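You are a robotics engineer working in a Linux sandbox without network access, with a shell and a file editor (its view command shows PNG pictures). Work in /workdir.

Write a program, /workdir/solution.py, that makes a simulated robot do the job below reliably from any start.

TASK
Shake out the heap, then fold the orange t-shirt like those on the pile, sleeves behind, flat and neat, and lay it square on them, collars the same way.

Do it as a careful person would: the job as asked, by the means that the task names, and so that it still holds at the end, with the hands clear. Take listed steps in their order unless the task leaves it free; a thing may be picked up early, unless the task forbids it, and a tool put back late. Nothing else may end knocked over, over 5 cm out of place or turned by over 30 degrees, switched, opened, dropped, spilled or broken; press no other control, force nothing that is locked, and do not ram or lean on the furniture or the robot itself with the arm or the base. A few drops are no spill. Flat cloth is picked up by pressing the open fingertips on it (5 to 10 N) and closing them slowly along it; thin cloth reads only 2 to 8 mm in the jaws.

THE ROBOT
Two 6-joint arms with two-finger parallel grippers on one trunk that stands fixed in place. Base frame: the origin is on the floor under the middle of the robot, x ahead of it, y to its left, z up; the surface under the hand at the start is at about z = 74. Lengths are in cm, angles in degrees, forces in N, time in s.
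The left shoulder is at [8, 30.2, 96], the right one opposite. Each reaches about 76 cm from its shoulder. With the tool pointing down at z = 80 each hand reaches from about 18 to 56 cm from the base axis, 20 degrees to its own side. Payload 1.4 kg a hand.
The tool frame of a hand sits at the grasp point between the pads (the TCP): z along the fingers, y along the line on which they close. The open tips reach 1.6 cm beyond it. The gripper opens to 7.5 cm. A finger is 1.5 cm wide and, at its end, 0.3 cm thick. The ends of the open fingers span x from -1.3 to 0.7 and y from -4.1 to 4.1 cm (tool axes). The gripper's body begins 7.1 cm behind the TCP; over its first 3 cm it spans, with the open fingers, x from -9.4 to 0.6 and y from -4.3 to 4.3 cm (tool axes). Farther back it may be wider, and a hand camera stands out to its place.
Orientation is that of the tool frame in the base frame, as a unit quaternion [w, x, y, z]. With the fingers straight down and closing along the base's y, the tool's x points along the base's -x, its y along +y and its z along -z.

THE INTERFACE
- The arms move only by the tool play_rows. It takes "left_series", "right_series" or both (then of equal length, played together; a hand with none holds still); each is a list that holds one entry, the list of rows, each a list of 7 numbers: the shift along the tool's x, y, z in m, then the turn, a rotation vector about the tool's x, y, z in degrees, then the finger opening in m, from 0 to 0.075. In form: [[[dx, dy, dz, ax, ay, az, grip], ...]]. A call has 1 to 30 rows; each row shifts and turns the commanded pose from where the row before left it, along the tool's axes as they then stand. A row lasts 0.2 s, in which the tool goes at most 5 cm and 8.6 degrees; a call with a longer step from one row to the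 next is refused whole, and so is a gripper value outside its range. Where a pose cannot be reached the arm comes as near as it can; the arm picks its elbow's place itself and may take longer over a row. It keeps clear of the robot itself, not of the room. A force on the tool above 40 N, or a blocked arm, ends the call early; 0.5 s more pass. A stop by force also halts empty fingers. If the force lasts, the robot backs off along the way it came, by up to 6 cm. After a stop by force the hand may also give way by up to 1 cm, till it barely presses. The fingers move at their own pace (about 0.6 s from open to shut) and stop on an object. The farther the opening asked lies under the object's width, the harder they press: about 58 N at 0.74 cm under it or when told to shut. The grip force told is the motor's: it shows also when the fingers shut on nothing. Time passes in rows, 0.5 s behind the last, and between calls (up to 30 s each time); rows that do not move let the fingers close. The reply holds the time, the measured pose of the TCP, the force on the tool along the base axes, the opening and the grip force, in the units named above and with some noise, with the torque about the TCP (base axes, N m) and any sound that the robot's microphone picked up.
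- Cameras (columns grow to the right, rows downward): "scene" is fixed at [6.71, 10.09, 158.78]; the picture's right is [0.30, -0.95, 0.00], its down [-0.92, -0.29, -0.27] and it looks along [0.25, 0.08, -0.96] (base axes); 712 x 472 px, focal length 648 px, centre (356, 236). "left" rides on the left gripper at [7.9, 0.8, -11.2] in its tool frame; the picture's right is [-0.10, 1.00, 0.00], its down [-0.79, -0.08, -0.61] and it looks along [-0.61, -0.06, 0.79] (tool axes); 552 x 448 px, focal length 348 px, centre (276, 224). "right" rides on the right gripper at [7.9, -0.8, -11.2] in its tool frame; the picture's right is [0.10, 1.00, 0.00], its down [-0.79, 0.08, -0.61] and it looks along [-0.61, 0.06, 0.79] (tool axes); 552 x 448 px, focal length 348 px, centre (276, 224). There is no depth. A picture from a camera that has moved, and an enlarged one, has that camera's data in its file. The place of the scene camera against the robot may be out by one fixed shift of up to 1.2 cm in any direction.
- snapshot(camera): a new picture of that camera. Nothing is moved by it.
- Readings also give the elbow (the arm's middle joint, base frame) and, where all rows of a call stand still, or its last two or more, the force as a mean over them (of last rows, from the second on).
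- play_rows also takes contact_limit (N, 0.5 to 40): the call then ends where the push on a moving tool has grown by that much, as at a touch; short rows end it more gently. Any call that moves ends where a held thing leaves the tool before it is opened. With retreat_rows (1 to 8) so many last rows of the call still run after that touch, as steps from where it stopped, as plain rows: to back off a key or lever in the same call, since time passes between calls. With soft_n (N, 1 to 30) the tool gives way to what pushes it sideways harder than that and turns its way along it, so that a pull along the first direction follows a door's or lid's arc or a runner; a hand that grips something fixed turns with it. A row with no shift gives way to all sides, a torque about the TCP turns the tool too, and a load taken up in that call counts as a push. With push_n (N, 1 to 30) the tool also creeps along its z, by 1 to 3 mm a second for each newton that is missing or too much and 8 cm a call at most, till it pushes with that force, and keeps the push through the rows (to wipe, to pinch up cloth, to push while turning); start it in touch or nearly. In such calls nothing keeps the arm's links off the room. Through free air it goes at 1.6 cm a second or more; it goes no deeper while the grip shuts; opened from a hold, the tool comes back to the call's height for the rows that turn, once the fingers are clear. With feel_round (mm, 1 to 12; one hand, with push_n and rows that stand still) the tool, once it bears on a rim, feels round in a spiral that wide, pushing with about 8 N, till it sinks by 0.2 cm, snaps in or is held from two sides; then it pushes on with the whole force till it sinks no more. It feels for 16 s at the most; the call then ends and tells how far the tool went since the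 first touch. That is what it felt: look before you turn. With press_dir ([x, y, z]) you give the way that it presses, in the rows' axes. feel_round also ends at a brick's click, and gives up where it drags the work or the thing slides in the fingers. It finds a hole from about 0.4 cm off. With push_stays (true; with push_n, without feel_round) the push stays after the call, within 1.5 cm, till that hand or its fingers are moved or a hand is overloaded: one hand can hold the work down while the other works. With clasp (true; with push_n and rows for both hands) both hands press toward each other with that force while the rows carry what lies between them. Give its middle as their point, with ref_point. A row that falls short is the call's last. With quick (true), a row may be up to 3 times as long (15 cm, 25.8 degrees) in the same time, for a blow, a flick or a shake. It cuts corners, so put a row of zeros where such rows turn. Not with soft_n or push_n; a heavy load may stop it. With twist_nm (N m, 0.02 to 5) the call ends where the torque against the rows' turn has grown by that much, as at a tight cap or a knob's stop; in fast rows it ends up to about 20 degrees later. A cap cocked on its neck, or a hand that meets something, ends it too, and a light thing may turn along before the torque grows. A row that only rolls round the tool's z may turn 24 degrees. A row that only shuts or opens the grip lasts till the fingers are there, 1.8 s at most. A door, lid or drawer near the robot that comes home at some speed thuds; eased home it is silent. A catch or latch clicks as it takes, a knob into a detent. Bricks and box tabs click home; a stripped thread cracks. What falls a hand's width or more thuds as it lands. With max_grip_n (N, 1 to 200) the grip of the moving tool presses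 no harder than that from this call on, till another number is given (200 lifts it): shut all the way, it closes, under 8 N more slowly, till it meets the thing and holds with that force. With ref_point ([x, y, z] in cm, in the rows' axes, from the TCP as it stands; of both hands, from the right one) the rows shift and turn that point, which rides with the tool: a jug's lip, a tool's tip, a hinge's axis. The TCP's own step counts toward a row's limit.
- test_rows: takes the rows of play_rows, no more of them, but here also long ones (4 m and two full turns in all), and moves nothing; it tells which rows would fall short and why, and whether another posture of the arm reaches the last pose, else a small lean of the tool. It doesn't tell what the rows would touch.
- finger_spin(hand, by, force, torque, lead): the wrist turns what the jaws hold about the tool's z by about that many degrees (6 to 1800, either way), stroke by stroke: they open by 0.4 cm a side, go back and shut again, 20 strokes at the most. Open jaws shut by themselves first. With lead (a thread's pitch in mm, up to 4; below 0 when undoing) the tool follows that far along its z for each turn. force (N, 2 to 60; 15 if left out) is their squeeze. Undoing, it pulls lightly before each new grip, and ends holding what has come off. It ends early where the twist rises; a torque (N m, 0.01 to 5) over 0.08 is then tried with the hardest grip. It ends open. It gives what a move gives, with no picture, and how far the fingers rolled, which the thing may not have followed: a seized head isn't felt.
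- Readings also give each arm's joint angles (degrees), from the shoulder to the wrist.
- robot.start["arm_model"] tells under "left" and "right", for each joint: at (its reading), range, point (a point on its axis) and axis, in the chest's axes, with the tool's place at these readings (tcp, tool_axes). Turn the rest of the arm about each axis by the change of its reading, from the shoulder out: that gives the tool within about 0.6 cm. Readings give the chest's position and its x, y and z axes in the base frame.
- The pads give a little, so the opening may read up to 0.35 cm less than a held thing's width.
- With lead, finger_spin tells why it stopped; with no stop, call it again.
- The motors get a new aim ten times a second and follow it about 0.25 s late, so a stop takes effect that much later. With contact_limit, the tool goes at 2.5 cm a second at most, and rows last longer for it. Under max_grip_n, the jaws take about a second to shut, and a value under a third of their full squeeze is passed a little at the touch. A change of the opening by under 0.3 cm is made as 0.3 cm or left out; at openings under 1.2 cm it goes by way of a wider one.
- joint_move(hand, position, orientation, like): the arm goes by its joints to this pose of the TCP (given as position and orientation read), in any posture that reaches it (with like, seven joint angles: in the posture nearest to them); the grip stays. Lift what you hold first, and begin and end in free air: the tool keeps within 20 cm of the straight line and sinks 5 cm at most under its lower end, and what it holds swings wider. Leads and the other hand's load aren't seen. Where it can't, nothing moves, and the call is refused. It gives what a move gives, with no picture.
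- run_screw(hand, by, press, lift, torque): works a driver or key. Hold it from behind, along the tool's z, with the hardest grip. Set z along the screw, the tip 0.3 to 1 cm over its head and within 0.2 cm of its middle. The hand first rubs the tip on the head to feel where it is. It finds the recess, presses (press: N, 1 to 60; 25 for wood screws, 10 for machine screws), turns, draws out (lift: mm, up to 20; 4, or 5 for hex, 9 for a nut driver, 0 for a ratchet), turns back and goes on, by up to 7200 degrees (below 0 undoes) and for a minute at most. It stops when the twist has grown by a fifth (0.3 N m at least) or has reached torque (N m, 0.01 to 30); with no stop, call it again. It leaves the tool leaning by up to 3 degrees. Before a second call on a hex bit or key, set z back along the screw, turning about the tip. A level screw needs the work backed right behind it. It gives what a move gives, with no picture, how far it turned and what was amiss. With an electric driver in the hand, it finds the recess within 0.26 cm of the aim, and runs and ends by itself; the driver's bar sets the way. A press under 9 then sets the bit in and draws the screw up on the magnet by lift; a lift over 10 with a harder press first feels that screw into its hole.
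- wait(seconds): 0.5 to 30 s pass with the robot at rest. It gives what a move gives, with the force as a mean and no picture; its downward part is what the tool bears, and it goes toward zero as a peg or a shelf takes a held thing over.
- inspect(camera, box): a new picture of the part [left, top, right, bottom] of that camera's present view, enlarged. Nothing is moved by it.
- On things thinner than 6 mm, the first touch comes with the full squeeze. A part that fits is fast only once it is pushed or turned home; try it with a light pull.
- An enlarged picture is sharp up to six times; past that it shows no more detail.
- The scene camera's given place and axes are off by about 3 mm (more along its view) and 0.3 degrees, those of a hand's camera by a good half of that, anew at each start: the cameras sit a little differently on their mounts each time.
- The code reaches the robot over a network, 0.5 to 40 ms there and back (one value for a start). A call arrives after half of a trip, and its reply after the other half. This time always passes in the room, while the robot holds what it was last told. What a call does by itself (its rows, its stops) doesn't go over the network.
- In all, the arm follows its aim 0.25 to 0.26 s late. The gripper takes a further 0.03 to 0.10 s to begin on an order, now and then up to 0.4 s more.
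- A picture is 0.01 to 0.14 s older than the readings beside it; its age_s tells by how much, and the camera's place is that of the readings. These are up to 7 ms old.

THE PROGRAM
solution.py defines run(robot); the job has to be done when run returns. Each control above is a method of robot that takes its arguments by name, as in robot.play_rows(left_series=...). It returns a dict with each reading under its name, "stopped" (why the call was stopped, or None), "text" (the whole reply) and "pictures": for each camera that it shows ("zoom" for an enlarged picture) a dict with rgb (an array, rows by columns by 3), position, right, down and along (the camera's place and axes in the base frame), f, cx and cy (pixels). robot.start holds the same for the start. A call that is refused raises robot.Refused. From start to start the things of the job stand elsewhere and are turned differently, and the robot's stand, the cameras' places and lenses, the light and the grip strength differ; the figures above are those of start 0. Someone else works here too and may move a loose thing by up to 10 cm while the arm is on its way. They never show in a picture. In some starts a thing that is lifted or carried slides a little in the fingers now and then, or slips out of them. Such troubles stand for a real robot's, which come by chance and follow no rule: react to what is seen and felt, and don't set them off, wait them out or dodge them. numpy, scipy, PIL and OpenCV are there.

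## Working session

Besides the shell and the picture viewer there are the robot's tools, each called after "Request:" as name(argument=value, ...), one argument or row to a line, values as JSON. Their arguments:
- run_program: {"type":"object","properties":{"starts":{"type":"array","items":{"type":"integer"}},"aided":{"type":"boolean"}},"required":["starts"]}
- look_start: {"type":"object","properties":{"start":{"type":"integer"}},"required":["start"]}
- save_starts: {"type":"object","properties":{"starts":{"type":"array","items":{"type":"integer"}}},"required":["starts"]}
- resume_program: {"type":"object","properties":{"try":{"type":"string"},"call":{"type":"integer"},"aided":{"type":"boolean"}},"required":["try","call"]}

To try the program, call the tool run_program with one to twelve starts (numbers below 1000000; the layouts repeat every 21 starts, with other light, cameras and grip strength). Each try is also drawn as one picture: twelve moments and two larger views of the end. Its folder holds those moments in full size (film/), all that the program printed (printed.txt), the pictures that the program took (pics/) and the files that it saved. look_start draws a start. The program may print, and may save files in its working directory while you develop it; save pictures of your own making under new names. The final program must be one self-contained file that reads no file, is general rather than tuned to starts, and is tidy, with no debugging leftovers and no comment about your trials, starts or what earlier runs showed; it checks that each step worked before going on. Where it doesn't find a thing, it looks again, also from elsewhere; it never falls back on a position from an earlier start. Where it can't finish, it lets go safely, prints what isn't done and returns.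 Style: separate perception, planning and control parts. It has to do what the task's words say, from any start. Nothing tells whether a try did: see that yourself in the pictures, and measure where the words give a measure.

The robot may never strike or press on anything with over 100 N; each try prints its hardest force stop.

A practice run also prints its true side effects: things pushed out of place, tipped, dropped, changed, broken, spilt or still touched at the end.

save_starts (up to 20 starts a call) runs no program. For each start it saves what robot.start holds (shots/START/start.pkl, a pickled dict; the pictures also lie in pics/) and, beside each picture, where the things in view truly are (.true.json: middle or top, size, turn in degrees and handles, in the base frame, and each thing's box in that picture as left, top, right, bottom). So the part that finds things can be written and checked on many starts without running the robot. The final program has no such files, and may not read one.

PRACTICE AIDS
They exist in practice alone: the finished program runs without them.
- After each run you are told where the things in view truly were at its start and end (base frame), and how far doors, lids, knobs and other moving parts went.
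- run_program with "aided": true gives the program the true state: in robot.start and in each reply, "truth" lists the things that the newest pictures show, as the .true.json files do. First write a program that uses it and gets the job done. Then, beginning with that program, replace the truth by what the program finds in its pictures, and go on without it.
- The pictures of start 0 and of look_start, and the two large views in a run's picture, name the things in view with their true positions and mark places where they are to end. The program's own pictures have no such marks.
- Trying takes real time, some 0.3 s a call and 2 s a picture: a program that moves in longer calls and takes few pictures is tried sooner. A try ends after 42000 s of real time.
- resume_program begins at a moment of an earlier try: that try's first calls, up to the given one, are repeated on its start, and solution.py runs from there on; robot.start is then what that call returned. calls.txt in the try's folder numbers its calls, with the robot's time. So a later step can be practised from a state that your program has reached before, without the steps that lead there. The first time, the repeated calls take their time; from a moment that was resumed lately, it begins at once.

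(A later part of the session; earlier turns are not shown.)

View /workdir/tmp/m.png

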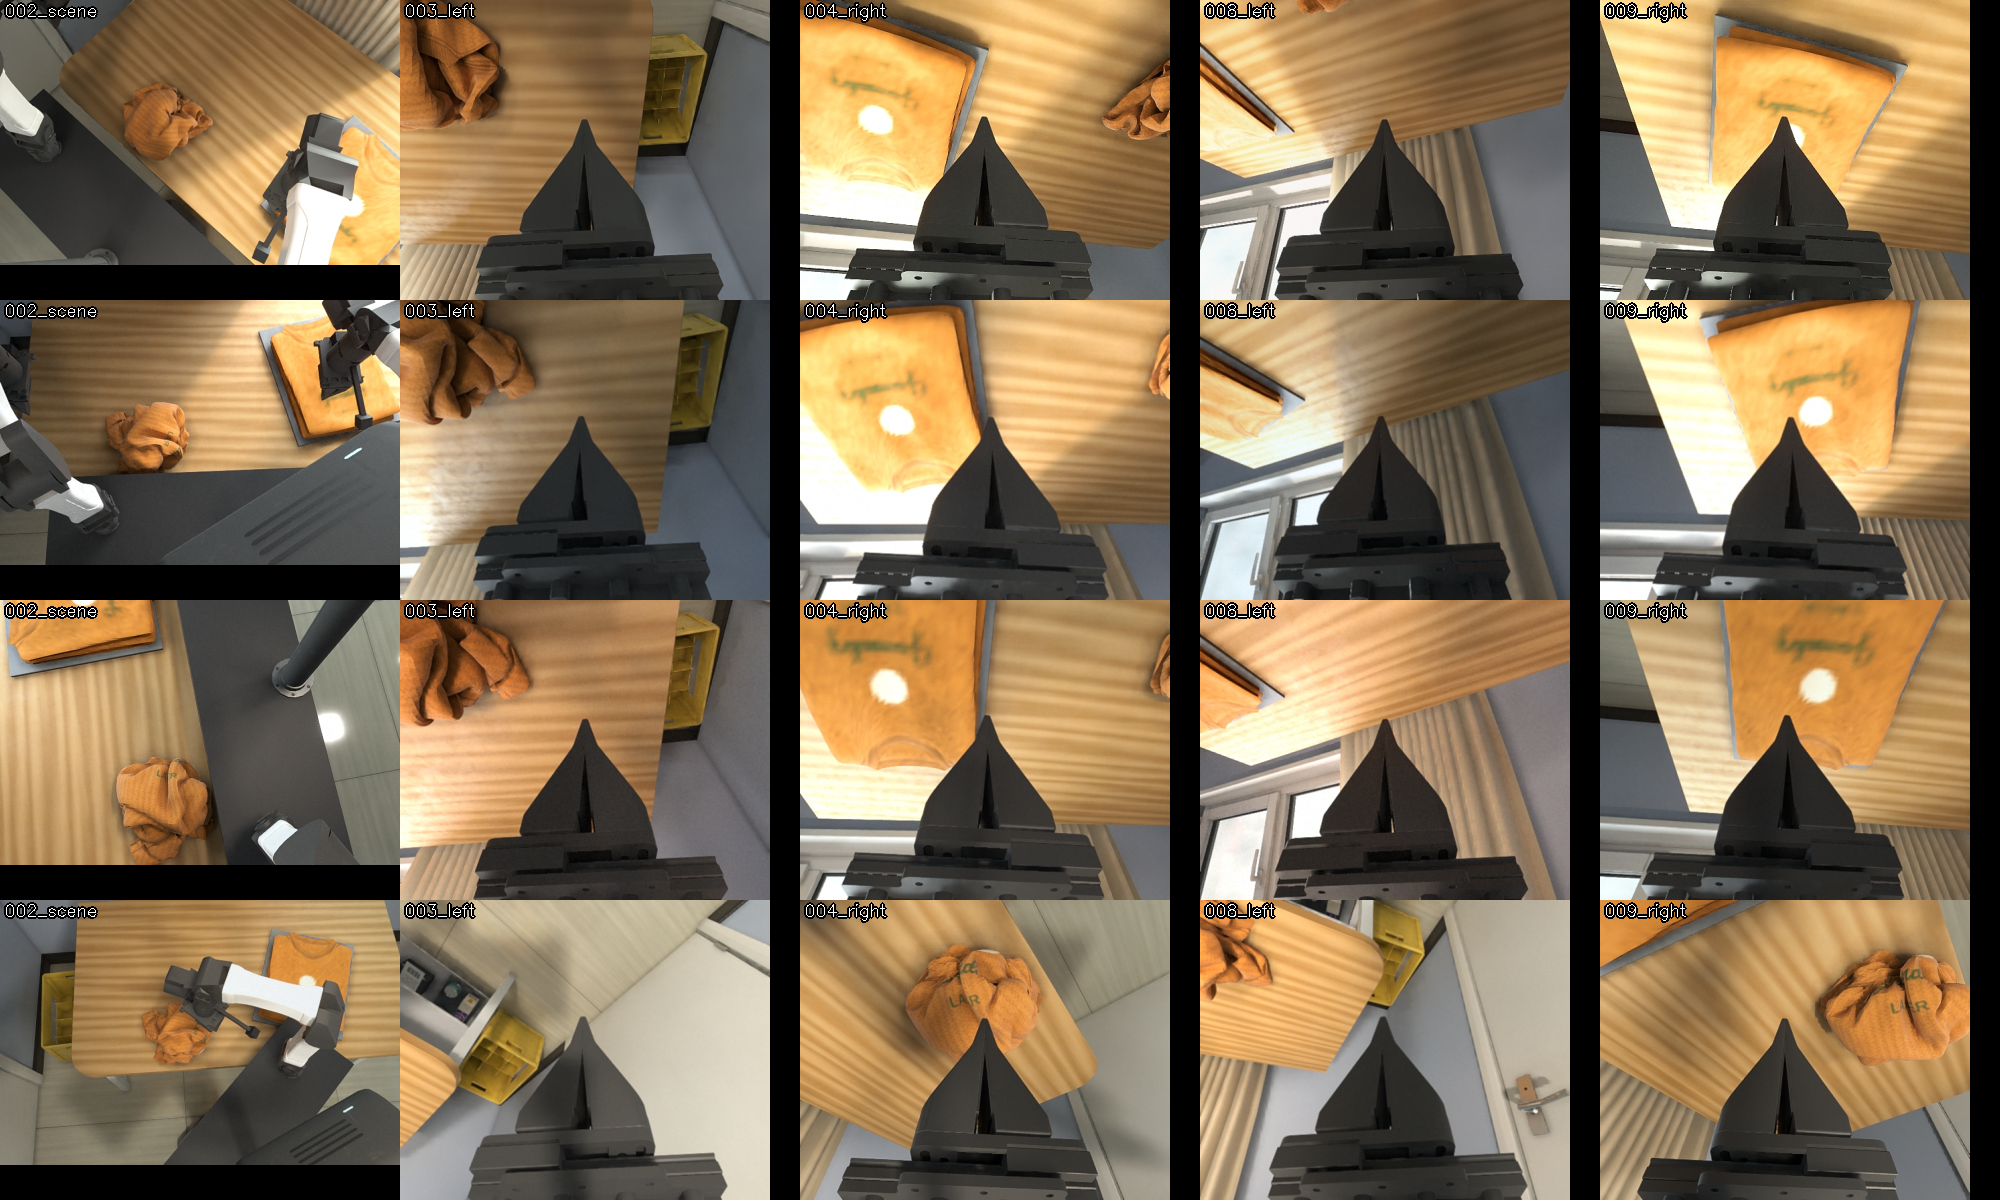

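```bash
cd /workdir && ls && ls src dev && cat src/a_head.py src/b_kinematics.py
```

```text
build.py
dev
pics
runs
shots
solution.py
src
start0
tmp
dev:
__pycache__
arm.py
chain.py
ctl.py
dry.sh
e10.py
e7.py
e9.py
flingopt.py
kin.py
mock.py
mont.py
mot.py
off.py
sol.py
top.py
top2.py

src:
a_head.py
b_kinematics.py
c_perception.py
"""Shake out a heaped t-shirt, fold it like those on the pile and lay it on them.

Lengths are in cm, angles in degrees and forces in N, all in the robot's base frame.
"""
from collections import namedtuple

import cv2
import numpy as np
from scipy import ndimage
from scipy.optimize import least_squares, minimize
from scipy.spatial.transform import Rotation

LEFT, RIGHT = "left", "right"
SIDES = (LEFT, RIGHT)
SIGN = {LEFT: 1.0, RIGHT: -1.0}
OTHER = {LEFT: RIGHT, RIGHT: LEFT}
UP = np.array([0.0, 0.0, 1.0])

TABLE = 74.0
BOARD_SIZE = np.array([38.0, 31.0])
BOARD_TOP = 75.0
FOLDED_SIZE = np.array([37.2, 28.6])
PILE_TOP = 78.9
HEM_WIDTH = 46.4
SHIRT_LENGTH = 67.5


class Trouble(Exception):
    """A step did not work out."""


def vec(*values):
    return np.array(values, float)


def wrap(angle):
    return (angle + 180) % 360 - 180


def norm(v):
    return np.linalg.norm(v, axis=-1)


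def unit(v):
    return v / np.maximum(norm(v), 1e-9)[..., None]


def bearing(v):
    return np.degrees(np.arctan2(v[..., 1], v[..., 0]))


def towards(angle):
    return vec(np.cos(np.radians(angle)), np.sin(np.radians(angle)))


def at_height(spots, height):
    spots = np.asarray(spots, float)[..., :2]
    return np.concatenate([spots, np.full(spots.shape[:-1] + (1,), height)], -1)


def turn(axis, angle):
    """Rotation matrices about a coordinate axis."""
    a = np.radians(np.asarray(angle, float))
    i, j = (axis + 1) % 3, (axis + 2) % 3
    m = np.zeros(a.shape + (3, 3))
    m[..., axis, axis] = 1
    m[..., i, i] = m[..., j, j] = np.cos(a)
    m[..., j, i], m[..., i, j] = np.sin(a), -np.sin(a)
    return m


def angle_between(a, b):
    return np.degrees(np.arccos(np.clip(((a * b).sum((-1, -2)) - 1) / 2, -1, 1)))


class Place(namedtuple("Place", "origin heading")):
    """A frame on the table top: u runs along the heading, v to its left."""

    @property
    def axes(self):
        return np.stack([towards(self.heading), towards(self.heading + 90)])

    def spot(self, u, v=0.0):
        return self.origin + vec(u, v) @ self.axes

    def local(self, spots):
        return (np.asarray(spots)[..., :2] - self.origin) @ self.axes.T

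    def moved(self, u=0.0, v=0.0, angle=0.0):
        return Place(self.spot(u, v), self.heading + angle)

    def outside(self, spots, size):
        """Signed distance from a rectangle of this size round the origin."""
        return (np.abs(self.local(spots)) - np.asarray(size) / 2).max(-1)
# ------------------------------------------------------------------ kinematics

TIP = 1.6
JOINT_RANGE = np.array([[-148, 173], [-88, 118], [2, 175], [-88, 88], [2, 178], [-118, 118]], float)
JOINT_GIVE = vec(0.72, 0.75, 0.7, 2.8, 4.5, 5.0)  # degrees per N m
JOINT_DRAG = vec(0.2, 1.0, 0.8, 0.7, 0.5, 0.5)  # degrees lost to friction
UPPER_ARM, FOREARM, WRIST_LINK = 26.4, np.hypot(24.5, 6.0), 7.4
FOREARM_BEND = np.degrees(np.arctan2(6.0, 24.5))
WRIST_TO_TCP = vec(4.4, 0.0, 16.63)
LEVEL_TOOL = np.array([[0, 0, 1], [0, 1, 0], [-1, 0, 0]], float)
# Balls (x, y, z, radius in the tool frame) that stand for the hand against fixed things and against the other arm.
HAND_HULL = np.array([[7.9, 0, -11.2, 3.2], [0, 3.8, 1, 1], [0, -3.8, 1, 1], [-1, 3.8, -7, 1.8], [-1, -3.8, -7, 1.8],
                      [-8, 3.5, -8, 1.8], [-8, -3.5, -8, 1.8], [-4.4, 0, -14, 3.8]])
HAND_BALLS = np.array([[9, 0, -12.5, 1], [0, 5, -0.8, 1], [0, -5, -0.8, 1], [-0.5, 5, -7.6, 1], [-0.5, -5, -7.6, 1],
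                       [-9.7, 3.9, -6.1, 1.1], [-9.7, -3.9, -6.1, 1.1], [-4.4, 0, -11, 2], [-4.4, 0, -16, 3.4],
                       [3, 0, -11, 0.5]])
ARM_RADII = np.concatenate([HAND_BALLS[:, 3], [3.5, 6.2, 5, 4, 3.5, 5.1, 5, 5, 5, 5]])


def tool_frame(yaw, pitch, roll=0.0):
    """Tool axes as columns; a pitch of 90 points the fingers straight down."""
    return turn(2, yaw) @ turn(1, pitch) @ LEVEL_TOOL @ turn(2, roll)


def yaw_of(frame):
    return bearing(frame[..., :2, 1]) - 90


def shoulder(side):
    return vec(6.0, 30.0 * SIGN[side], 96.0)


def heading_of(side, point):
    return bearing(np.asarray(point)[..., :2] - shoulder(side)[:2])


def radius_of(side, point):
    return norm(np.asarray(point)[..., :2] - shoulder(side)[:2])


def in_tool(point, frame, offsets):
    return point[..., None, :] + offsets @ np.swapaxes(frame, -1, -2)


def arm_chain(side, q):
    """Shoulder, elbow, wrist, hand and TCP positions and the tool frame for joint angles q."""
    s = -SIGN[side]
    yaw = turn(2, s * q[..., 0])
    root = shoulder(side) + yaw @ vec(2, 0, 0)
    elbow = root + yaw @ turn(1, q[..., 1]) @ vec(0, 0, UPPER_ARM)
    wrist = elbow + yaw @ turn(1, q[..., 1] + q[..., 2] - 90) @ vec(24.5, 0, 6)
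    link = yaw @ turn(1, q[..., 1] + q[..., 2] + q[..., 3] - 90)
    hand = wrist + link @ vec(WRIST_LINK, 0, 0)
    frame = link @ turn(2, -s * (q[..., 4] - 90)) @ turn(0, s * q[..., 5]) @ LEVEL_TOOL
    return np.stack([root, elbow, wrist, hand, hand + frame @ WRIST_TO_TCP], -2), frame


def solve_arm(side, point, frame):
    """Joint angles for a tool pose, and how much farther the arm could stretch."""
    s = -SIGN[side]
    hand = point - frame @ WRIST_TO_TCP - shoulder(side)
    yaw = bearing(hand)
    m = turn(2, -yaw) @ frame @ LEVEL_TOOL.T
    pitch = np.degrees(np.arctan2(-m[..., 2, 0], m[..., 0, 0]))
    swing = np.degrees(np.arcsin(np.clip(m[..., 1, 0], -1, 1)))
    m = turn(2, -swing) @ turn(1, -pitch) @ m
    roll = np.degrees(np.arctan2(m[..., 2, 1], m[..., 1, 1]))
    out = norm(hand[..., :2]) - 2 - WRIST_LINK * np.cos(np.radians(pitch))
    high = hand[..., 2] + WRIST_LINK * np.sin(np.radians(pitch))
    span = np.maximum(np.hypot(out, high), 1e-6)

    def corner(a, b, opposite):
        return np.degrees(np.arccos(np.clip((a ** 2 + b ** 2 - opposite ** 2) / (2 * a * b), -1, 1)))

    q2 = np.degrees(np.arctan2(out, high)) - corner(UPPER_ARM, span, FOREARM)
    q3 = 180 - corner(UPPER_ARM, FOREARM, span) + FOREARM_BEND
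    q = np.stack([s * yaw, q2, q3, wrap(pitch - (q2 + q3 - 90)), 90 - s * swing, s * roll], -1)
    return q, UPPER_ARM + FOREARM - span


def margins(side, point, frame):
    """Room left at each joint limit and to the robot's own body and the table; negative where there is none."""
    q, slack = solve_arm(side, point, frame)
    hull, radius = in_tool(point, frame, HAND_HULL[:, :3]), HAND_HULL[:, 3]
    beyond = np.abs(hull - vec(0, 0, 80.5)) - vec(16.5, 45, 2.5)
    plate = norm(np.maximum(beyond, 0)) + np.minimum(beyond.max(-1), 0) - radius
    off = hull - shoulder(side)
    off[..., 2] = np.maximum(off[..., 2] - 2, 0)
    post = norm(off) - radius - 6.5
    chain, _ = arm_chain(side, q)
    root, bone = chain[..., :1, :], chain[..., 1:2, :] - chain[..., :1, :]
    along = np.clip(((hull - root) * bone).sum(-1, keepdims=True) / UPPER_ARM ** 2, 0, 1)
    upper = norm(hull - root - along * bone) - radius - 4.5
    table = (hull[..., 2] - radius - TABLE)[..., [0, 3, 4, 5, 6, 7]] + vec(0.8, 0, 0, 0, 0, 0)
    gaps = np.stack([slack - 0.7, plate.min(-1) - 0.5, post.min(-1) - 0.5, upper.min(-1) - 0.5, table.min(-1) - 0.3], -1)
    return np.concatenate([np.minimum(q - JOINT_RANGE[:, 0], JOINT_RANGE[:, 1] - q) - 4, 3 * gaps], -1)


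def reachable(side, point, frame):
    return margins(side, point, frame).min(-1) > -0.5


def fit_frames(side, points, frames):
    """Turn each frame as little as it takes to make its point reachable."""
    nudges = np.stack([turn(axis, 1.0) for axis in range(3)])
    for _ in range(30):
        now = margins(side, points, frames)
        short = np.maximum(-now, 0)
        if short.max() < 0.2:
            break
        slope = margins(side, points[:, None], nudges @ frames[:, None]) - now[:, None]
        slope = np.clip(slope, -4, 4) * (short > 0)[:, None]
        step = np.linalg.solve(slope @ np.swapaxes(slope, 1, 2) + 0.01 * np.eye(3), slope @ short[..., None])[..., 0]
        step *= np.minimum(1, 8 / np.maximum(norm(step), 1e-9))[:, None]
        frames = Rotation.from_rotvec(step, degrees=True).as_matrix() @ frames
    return frames


def fit_frame(side, point, frame):
    return fit_frames(side, np.asarray(point, float)[None], frame[None])[0]


def arm_balls(side, point, frame):
    q, _ = solve_arm(side, point, frame)
    chain, _ = arm_chain(side, q)
    root, elbow, wrist = (chain[..., k:k + 1, :] for k in range(3))
    link = turn(2, -SIGN[side] * q[..., 0]) @ turn(1, q[..., 1] + q[..., 2] + q[..., 3] - 90)
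    part = np.linspace(0, 1, 5)[:, None]
    return np.concatenate([in_tool(point, frame, HAND_BALLS[:, :3]), wrist + (link @ vec(7.9, 0, 6.7))[..., None, :],
                           elbow + part * (wrist - elbow), root + part[:4] * (elbow - root)], -2)


def clearance(left, right):
    """Gap between the two arms, each given as (TCP, frame)."""
    a, b = arm_balls(LEFT, *left), arm_balls(RIGHT, *right)
    return (norm(a[..., :, None, :] - b[..., None, :, :]) - ARM_RADII[:, None] - ARM_RADII).min((-1, -2))


def braced(side, point, frame, push):
    """The pose to command so that the soft arm rests at (point, frame) while its tool pushes with that force."""
    q, _ = solve_arm(side, point, frame)
    moved = arm_chain(side, q + 0.01 * np.eye(6))[0][:, -1] - arm_chain(side, q)[0][-1]
    torque = moved @ push / np.radians(1.0)
    chain, frame = arm_chain(side, q + JOINT_GIVE * torque + JOINT_DRAG * np.tanh(torque / 0.2))
    return chain[-1], frame
```

```bash
cd /workdir && cat src/c_perception.py build.py dev/off.py
```

```text
# ------------------------------------------------------------------ perception

CELL = 0.25
GRID = np.stack(np.meshgrid(np.arange(0, 105, CELL), np.arange(-100, 70, CELL), indexing="ij"), -1)
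LEVELS = np.arange(256.0)
# Undoes the cameras' tone curve, so that colour ratios hardly depend on brightness.
LOG_LIGHT = (np.log(LEVELS + 14) + 2.6e-5 * np.maximum(LEVELS - 160, 0) ** 2).astype(np.float32)
FINGER_OUTLINE = np.array([[0.9, -0.2, 2.1], [0.9, 0.7, 2.1], [-1.4, -0.2, 2.1], [-1.4, 0.7, 2.1],
                           [0.9, -0.2, -7.5], [0.9, 3.0, -7.5], [0.9, 2.9, -4.0], [-3.0, 2.9, -4.0]])
PALM_OUTLINE = np.array([[x, y, z] for x in (-6.0, 1.2) for y in (-5.3, 5.3) for z in (-6.9, -10.0)])


def blur(image, sigma):
    return cv2.GaussianBlur(image.astype(np.float32), (0, 0), sigma)


def ramp(value, low, high):
    return np.clip((value - low) / (high - low), 0, 1)


def disc(radius):
    size = 2 * int(round(radius / CELL)) + 1
    return cv2.getStructuringElement(cv2.MORPH_ELLIPSE, (size, size))


class View:
    """One picture with its camera, and for each pixel how much it looks like cloth, wood or neither."""

    def __init__(self, picture, hand=None):
        self.origin = vec(*picture["position"])
        self.axes = np.array([picture["right"], picture["down"], picture["along"]], float)
        self.focal, self.centre = picture["f"], vec(picture["cx"], picture["cy"]) - 0.5
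        self.hand = hand
        self.rgb = np.asarray(picture["rgb"], np.uint8)
        self.free = np.ones(self.rgb.shape[:2], np.float32)
        if hand is not None:
            self._hide_gripper(*hand)
        self._classify()

    def _hide_gripper(self, point, frame, gap):
        fingers = [(FINGER_OUTLINE + vec(0, gap / 2, 0)) * vec(1, sign, 1) for sign in (1, -1)]
        for outline in fingers + [PALM_OUTLINE]:
            pixels = np.clip(self.project(in_tool(point, frame, outline)), -2e4, 2e4)
            cv2.fillConvexPoly(self.free, cv2.convexHull(pixels.astype(np.int32)), 0)

    def _classify(self):
        red, green, blue = np.moveaxis(blur(LOG_LIGHT[self.rgb], 0.9), -1, 0)
        reddish, yellowish = red - green, green - blue
        clipped = ramp(blur(self.rgb[..., 0], 0.9), 232, 250)
        clear = (self.free > 0) & (clipped == 0) & (self.rgb[..., 1] > 50)
        wood_red, wood_yellow = self._wood_colour(reddish[clear][::5], yellowish[clear][::5])
        reddish, yellowish = reddish - wood_red, yellowish - wood_yellow
        orange = (1 - clipped) * ramp(reddish - 0.2 * yellowish, 0.05, 0.15) + clipped * ramp(yellowish, 0.08, 0.2)
        warm = ramp(np.minimum(reddish + 0.3 * clipped + 0.14, yellowish + 0.24), -0.03, 0.03)
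        legible = self.free * ramp(self.rgb[..., 0], 25.0, 45.0) * ramp(self.rgb[..., 1], 250.0, 235.0)
        self.cloth, self.wood, self.grey = (legible * warm * orange, legible * warm * (1 - orange), legible * (1 - warm))
        self.ink = legible * ramp(reddish, -0.1, -0.25) * ramp(yellowish, -0.2, -0.1) * (1 - clipped)
        self.shade = green

    @staticmethod
    def _wood_colour(reddish, yellowish):
        """The table's colour under this camera's cast: the peak that has grey below it and orange above."""
        levels = np.arange(-0.3, 1.0, 0.01)
        share = np.sqrt(ndimage.gaussian_filter1d(np.histogram(reddish, np.append(levels, 1.0))[0].astype(float), 1.5))
        peak = (share + 0.5 * np.roll(share, -24) + 0.3 * np.roll(share, 21)) * np.exp(-((levels - 0.25) / 0.22) ** 2)
        near = np.abs(reddish - levels[peak.argmax()]) < 0.05
        if near.sum() < 100:
            return 0.25, 0.38
        return np.median(reddish[near]), np.median(yellowish[near])

    def project(self, points):
        local = (points - self.origin) @ self.axes.T
        return self.centre + self.focal * local[..., :2] / np.maximum(local[..., 2:], 0.1)

    def sample(self, image, points):
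        """The image's values at a 2-D array of points; 0 outside the picture."""
        pixels = self.project(points).astype(np.float32)
        return cv2.remap(image.astype(np.float32, copy=False), pixels, None, cv2.INTER_LINEAR)

    def through(self, points, height):
        """Where the rays to these points cross another height."""
        rays = points - self.origin
        return self.origin + rays * ((height - self.origin[2]) / rays[..., 2:])

    def steepness(self, points):
        return -unit(points - self.origin)[..., 2]

    def off_pile(self, points, pile, size, low, high):
        """How far the rays to these points pass by a block on the pile's place."""
        return np.min([pile.outside(self.through(points, height), size) for height in np.linspace(low, high, 3)], 0)


def pile_misfit(samples, pile, softness):
    """How badly a pile at this place explains the sampled colours."""
    total = 0.0
    for view, points, cloth, wood, grey in samples:
        shirts = ramp(view.off_pile(points, pile, FOLDED_SIZE + 0.2, BOARD_TOP + 0.7, PILE_TOP - 0.6), softness, -softness)
        board = ramp(view.off_pile(points, pile, BOARD_SIZE, TABLE, BOARD_TOP), softness, -softness) * (1 - shirts)
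        total += shirts @ (wood - cloth) + board @ (wood - 0.5 * grey)
    return total


def find_pile(views, guess=None):
    """The pile's middle and its long axis (up to a half turn), and the share of its top that was seen."""
    coarse = at_height(GRID[::4, ::4], PILE_TOP - 1)
    if guess is None:
        score = sum(view.sample(view.cloth - view.wood, coarse) * (view.steepness(coarse) > 0.55) for view in views)
        score = np.clip(score, -1, 1)
        offsets = np.stack(np.mgrid[-30:31, -30:31], -1)
        best = -np.inf
        for heading in range(-90, 90, 6):
            gap = Place(vec(0, 0), heading).outside(offsets, FOLDED_SIZE)
            match = cv2.filter2D(score, -1, (gap < -0.5) - 1.0 * ((gap > 1) & (gap < 5)), borderType=cv2.BORDER_CONSTANT)
            if match.max() > best:
                best, guess = match.max(), Place(coarse.reshape(-1, 3)[match.argmax(), :2], heading)
    pile = guess
    for reach, softness, stride in ((7, 2.0, 4), (3.5, 0.5, 2)):
        points = at_height(GRID[::stride, ::stride], PILE_TOP - 2)
        points = points[np.abs(pile.outside(points, FOLDED_SIZE + 2)) < reach + 1][None]
        samples = []
        for view in views:
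            weight = ramp(view.steepness(points), 0.5, 0.7) * (1.0 if view.hand is None else 0.3)
            colours = [(view.sample(image, points) * weight)[0] for image in (view.cloth, view.wood, view.grey)]
            seen = sum(colours) > 0.05
            samples.append((view, points[0, seen], *(colour[seen] for colour in colours)))
        start = pile
        fit = minimize(lambda p: pile_misfit(samples, start.moved(*p), softness) + 0.02 * p @ p, np.zeros(3),
                       method="Nelder-Mead",
                       options={"initial_simplex": softness * np.vstack([np.zeros(3), np.diag([1.0, 1.0, 3.0])]),
                                "xatol": 0.05, "fatol": 0.5})
        pile = start.moved(*fit.x)
    top = coarse[pile.outside(coarse, FOLDED_SIZE) < -1][None]
    return pile, float(np.max([view.sample(view.cloth, top) for view in views], 0).mean())
"""python3 build.py [dev TAIL | final] -> solution.py ; always writes dev/sol.py (with dev notes) for offline use"""
import glob,sys,re
src='\n\n'.join(open(f).read() for f in sorted(glob.glob('/workdir/src/*.py')))
open('/workdir/dev/sol.py','w').write(src+'\n\ndef note(*a): pass\n')
if sys.argv[1:2]==['final']:
    out='\n'.join(l for l in src.split('\n') if not l.strip().startswith('note('))
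    assert 'note(' not in out; compile(out,'s','exec'); open('/workdir/solution.py','w').write(out)
elif sys.argv[1:2]==['dev']:
    open('/workdir/solution.py','w').write(src+'\n\n'+open('/workdir/dev/hooks.py').read()+''.join('\n\n'+open(f).read() for f in sys.argv[2:]))
import sys,json,glob,pickle,os,time; sys.path.insert(0,'/workdir/dev')
from sol import *
np.set_printoptions(suppress=True,precision=1,linewidth=200)
CAM={LEFT:(vec(7.9,.8,-11.2),np.array([[-.1,.995,0],[-.79,-.08,-.61],[-.61,-.06,.79]])),RIGHT:(vec(7.9,-.8,-11.2),np.array([[.1,.995,0],[-.79,.08,-.61],[-.61,.06,.79]]))}
def load(f):
    j=json.load(open(f[:-4]+'.json')); j['rgb']=cv2.imread(f)[...,::-1].copy(); return j
def view(f,gap=0.0,side=None):
    p=load(f); side=side or next((a for a in SIDES if f.endswith(a+'.png')),None)
    if side is None: return View(p)
    A=np.array([p['right'],p['down'],p['along']]); U,_,V=np.linalg.svd(A.T@CAM[side][1]); F=U@V
    return View(p,(vec(*p['position'])-F@CAM[side][0],F,gap))
def paint(v):
    c=v.cloth[...,None]*vec(255,80,0)+v.wood[...,None]*vec(60,160,60)+v.grey[...,None]*vec(110,110,130)+v.ink[...,None]*vec(-100,140,120)
    return np.clip(c,0,255).astype('u1')
def show(ims,cols,w=None,out='/workdir/tmp/m.png'):
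    h=max(i.shape[0] for i in ims); W=max(i.shape[1] for i in ims); T=[]
    for i in ims:
        c=np.zeros((h,W,3),'u1'); c[:i.shape[0],:i.shape[1]]=i if i.ndim==3 else i[...,None]; T.append(c if w is None else cv2.resize(c,(w,int(h*w/W)),interpolation=cv2.INTER_AREA))
    while len(T)%cols: T.append(T[0]*0)
    cv2.imwrite(out,np.vstack([np.hstack(T[k:k+cols]) for k in range(0,len(T),cols)])[...,::-1])
```

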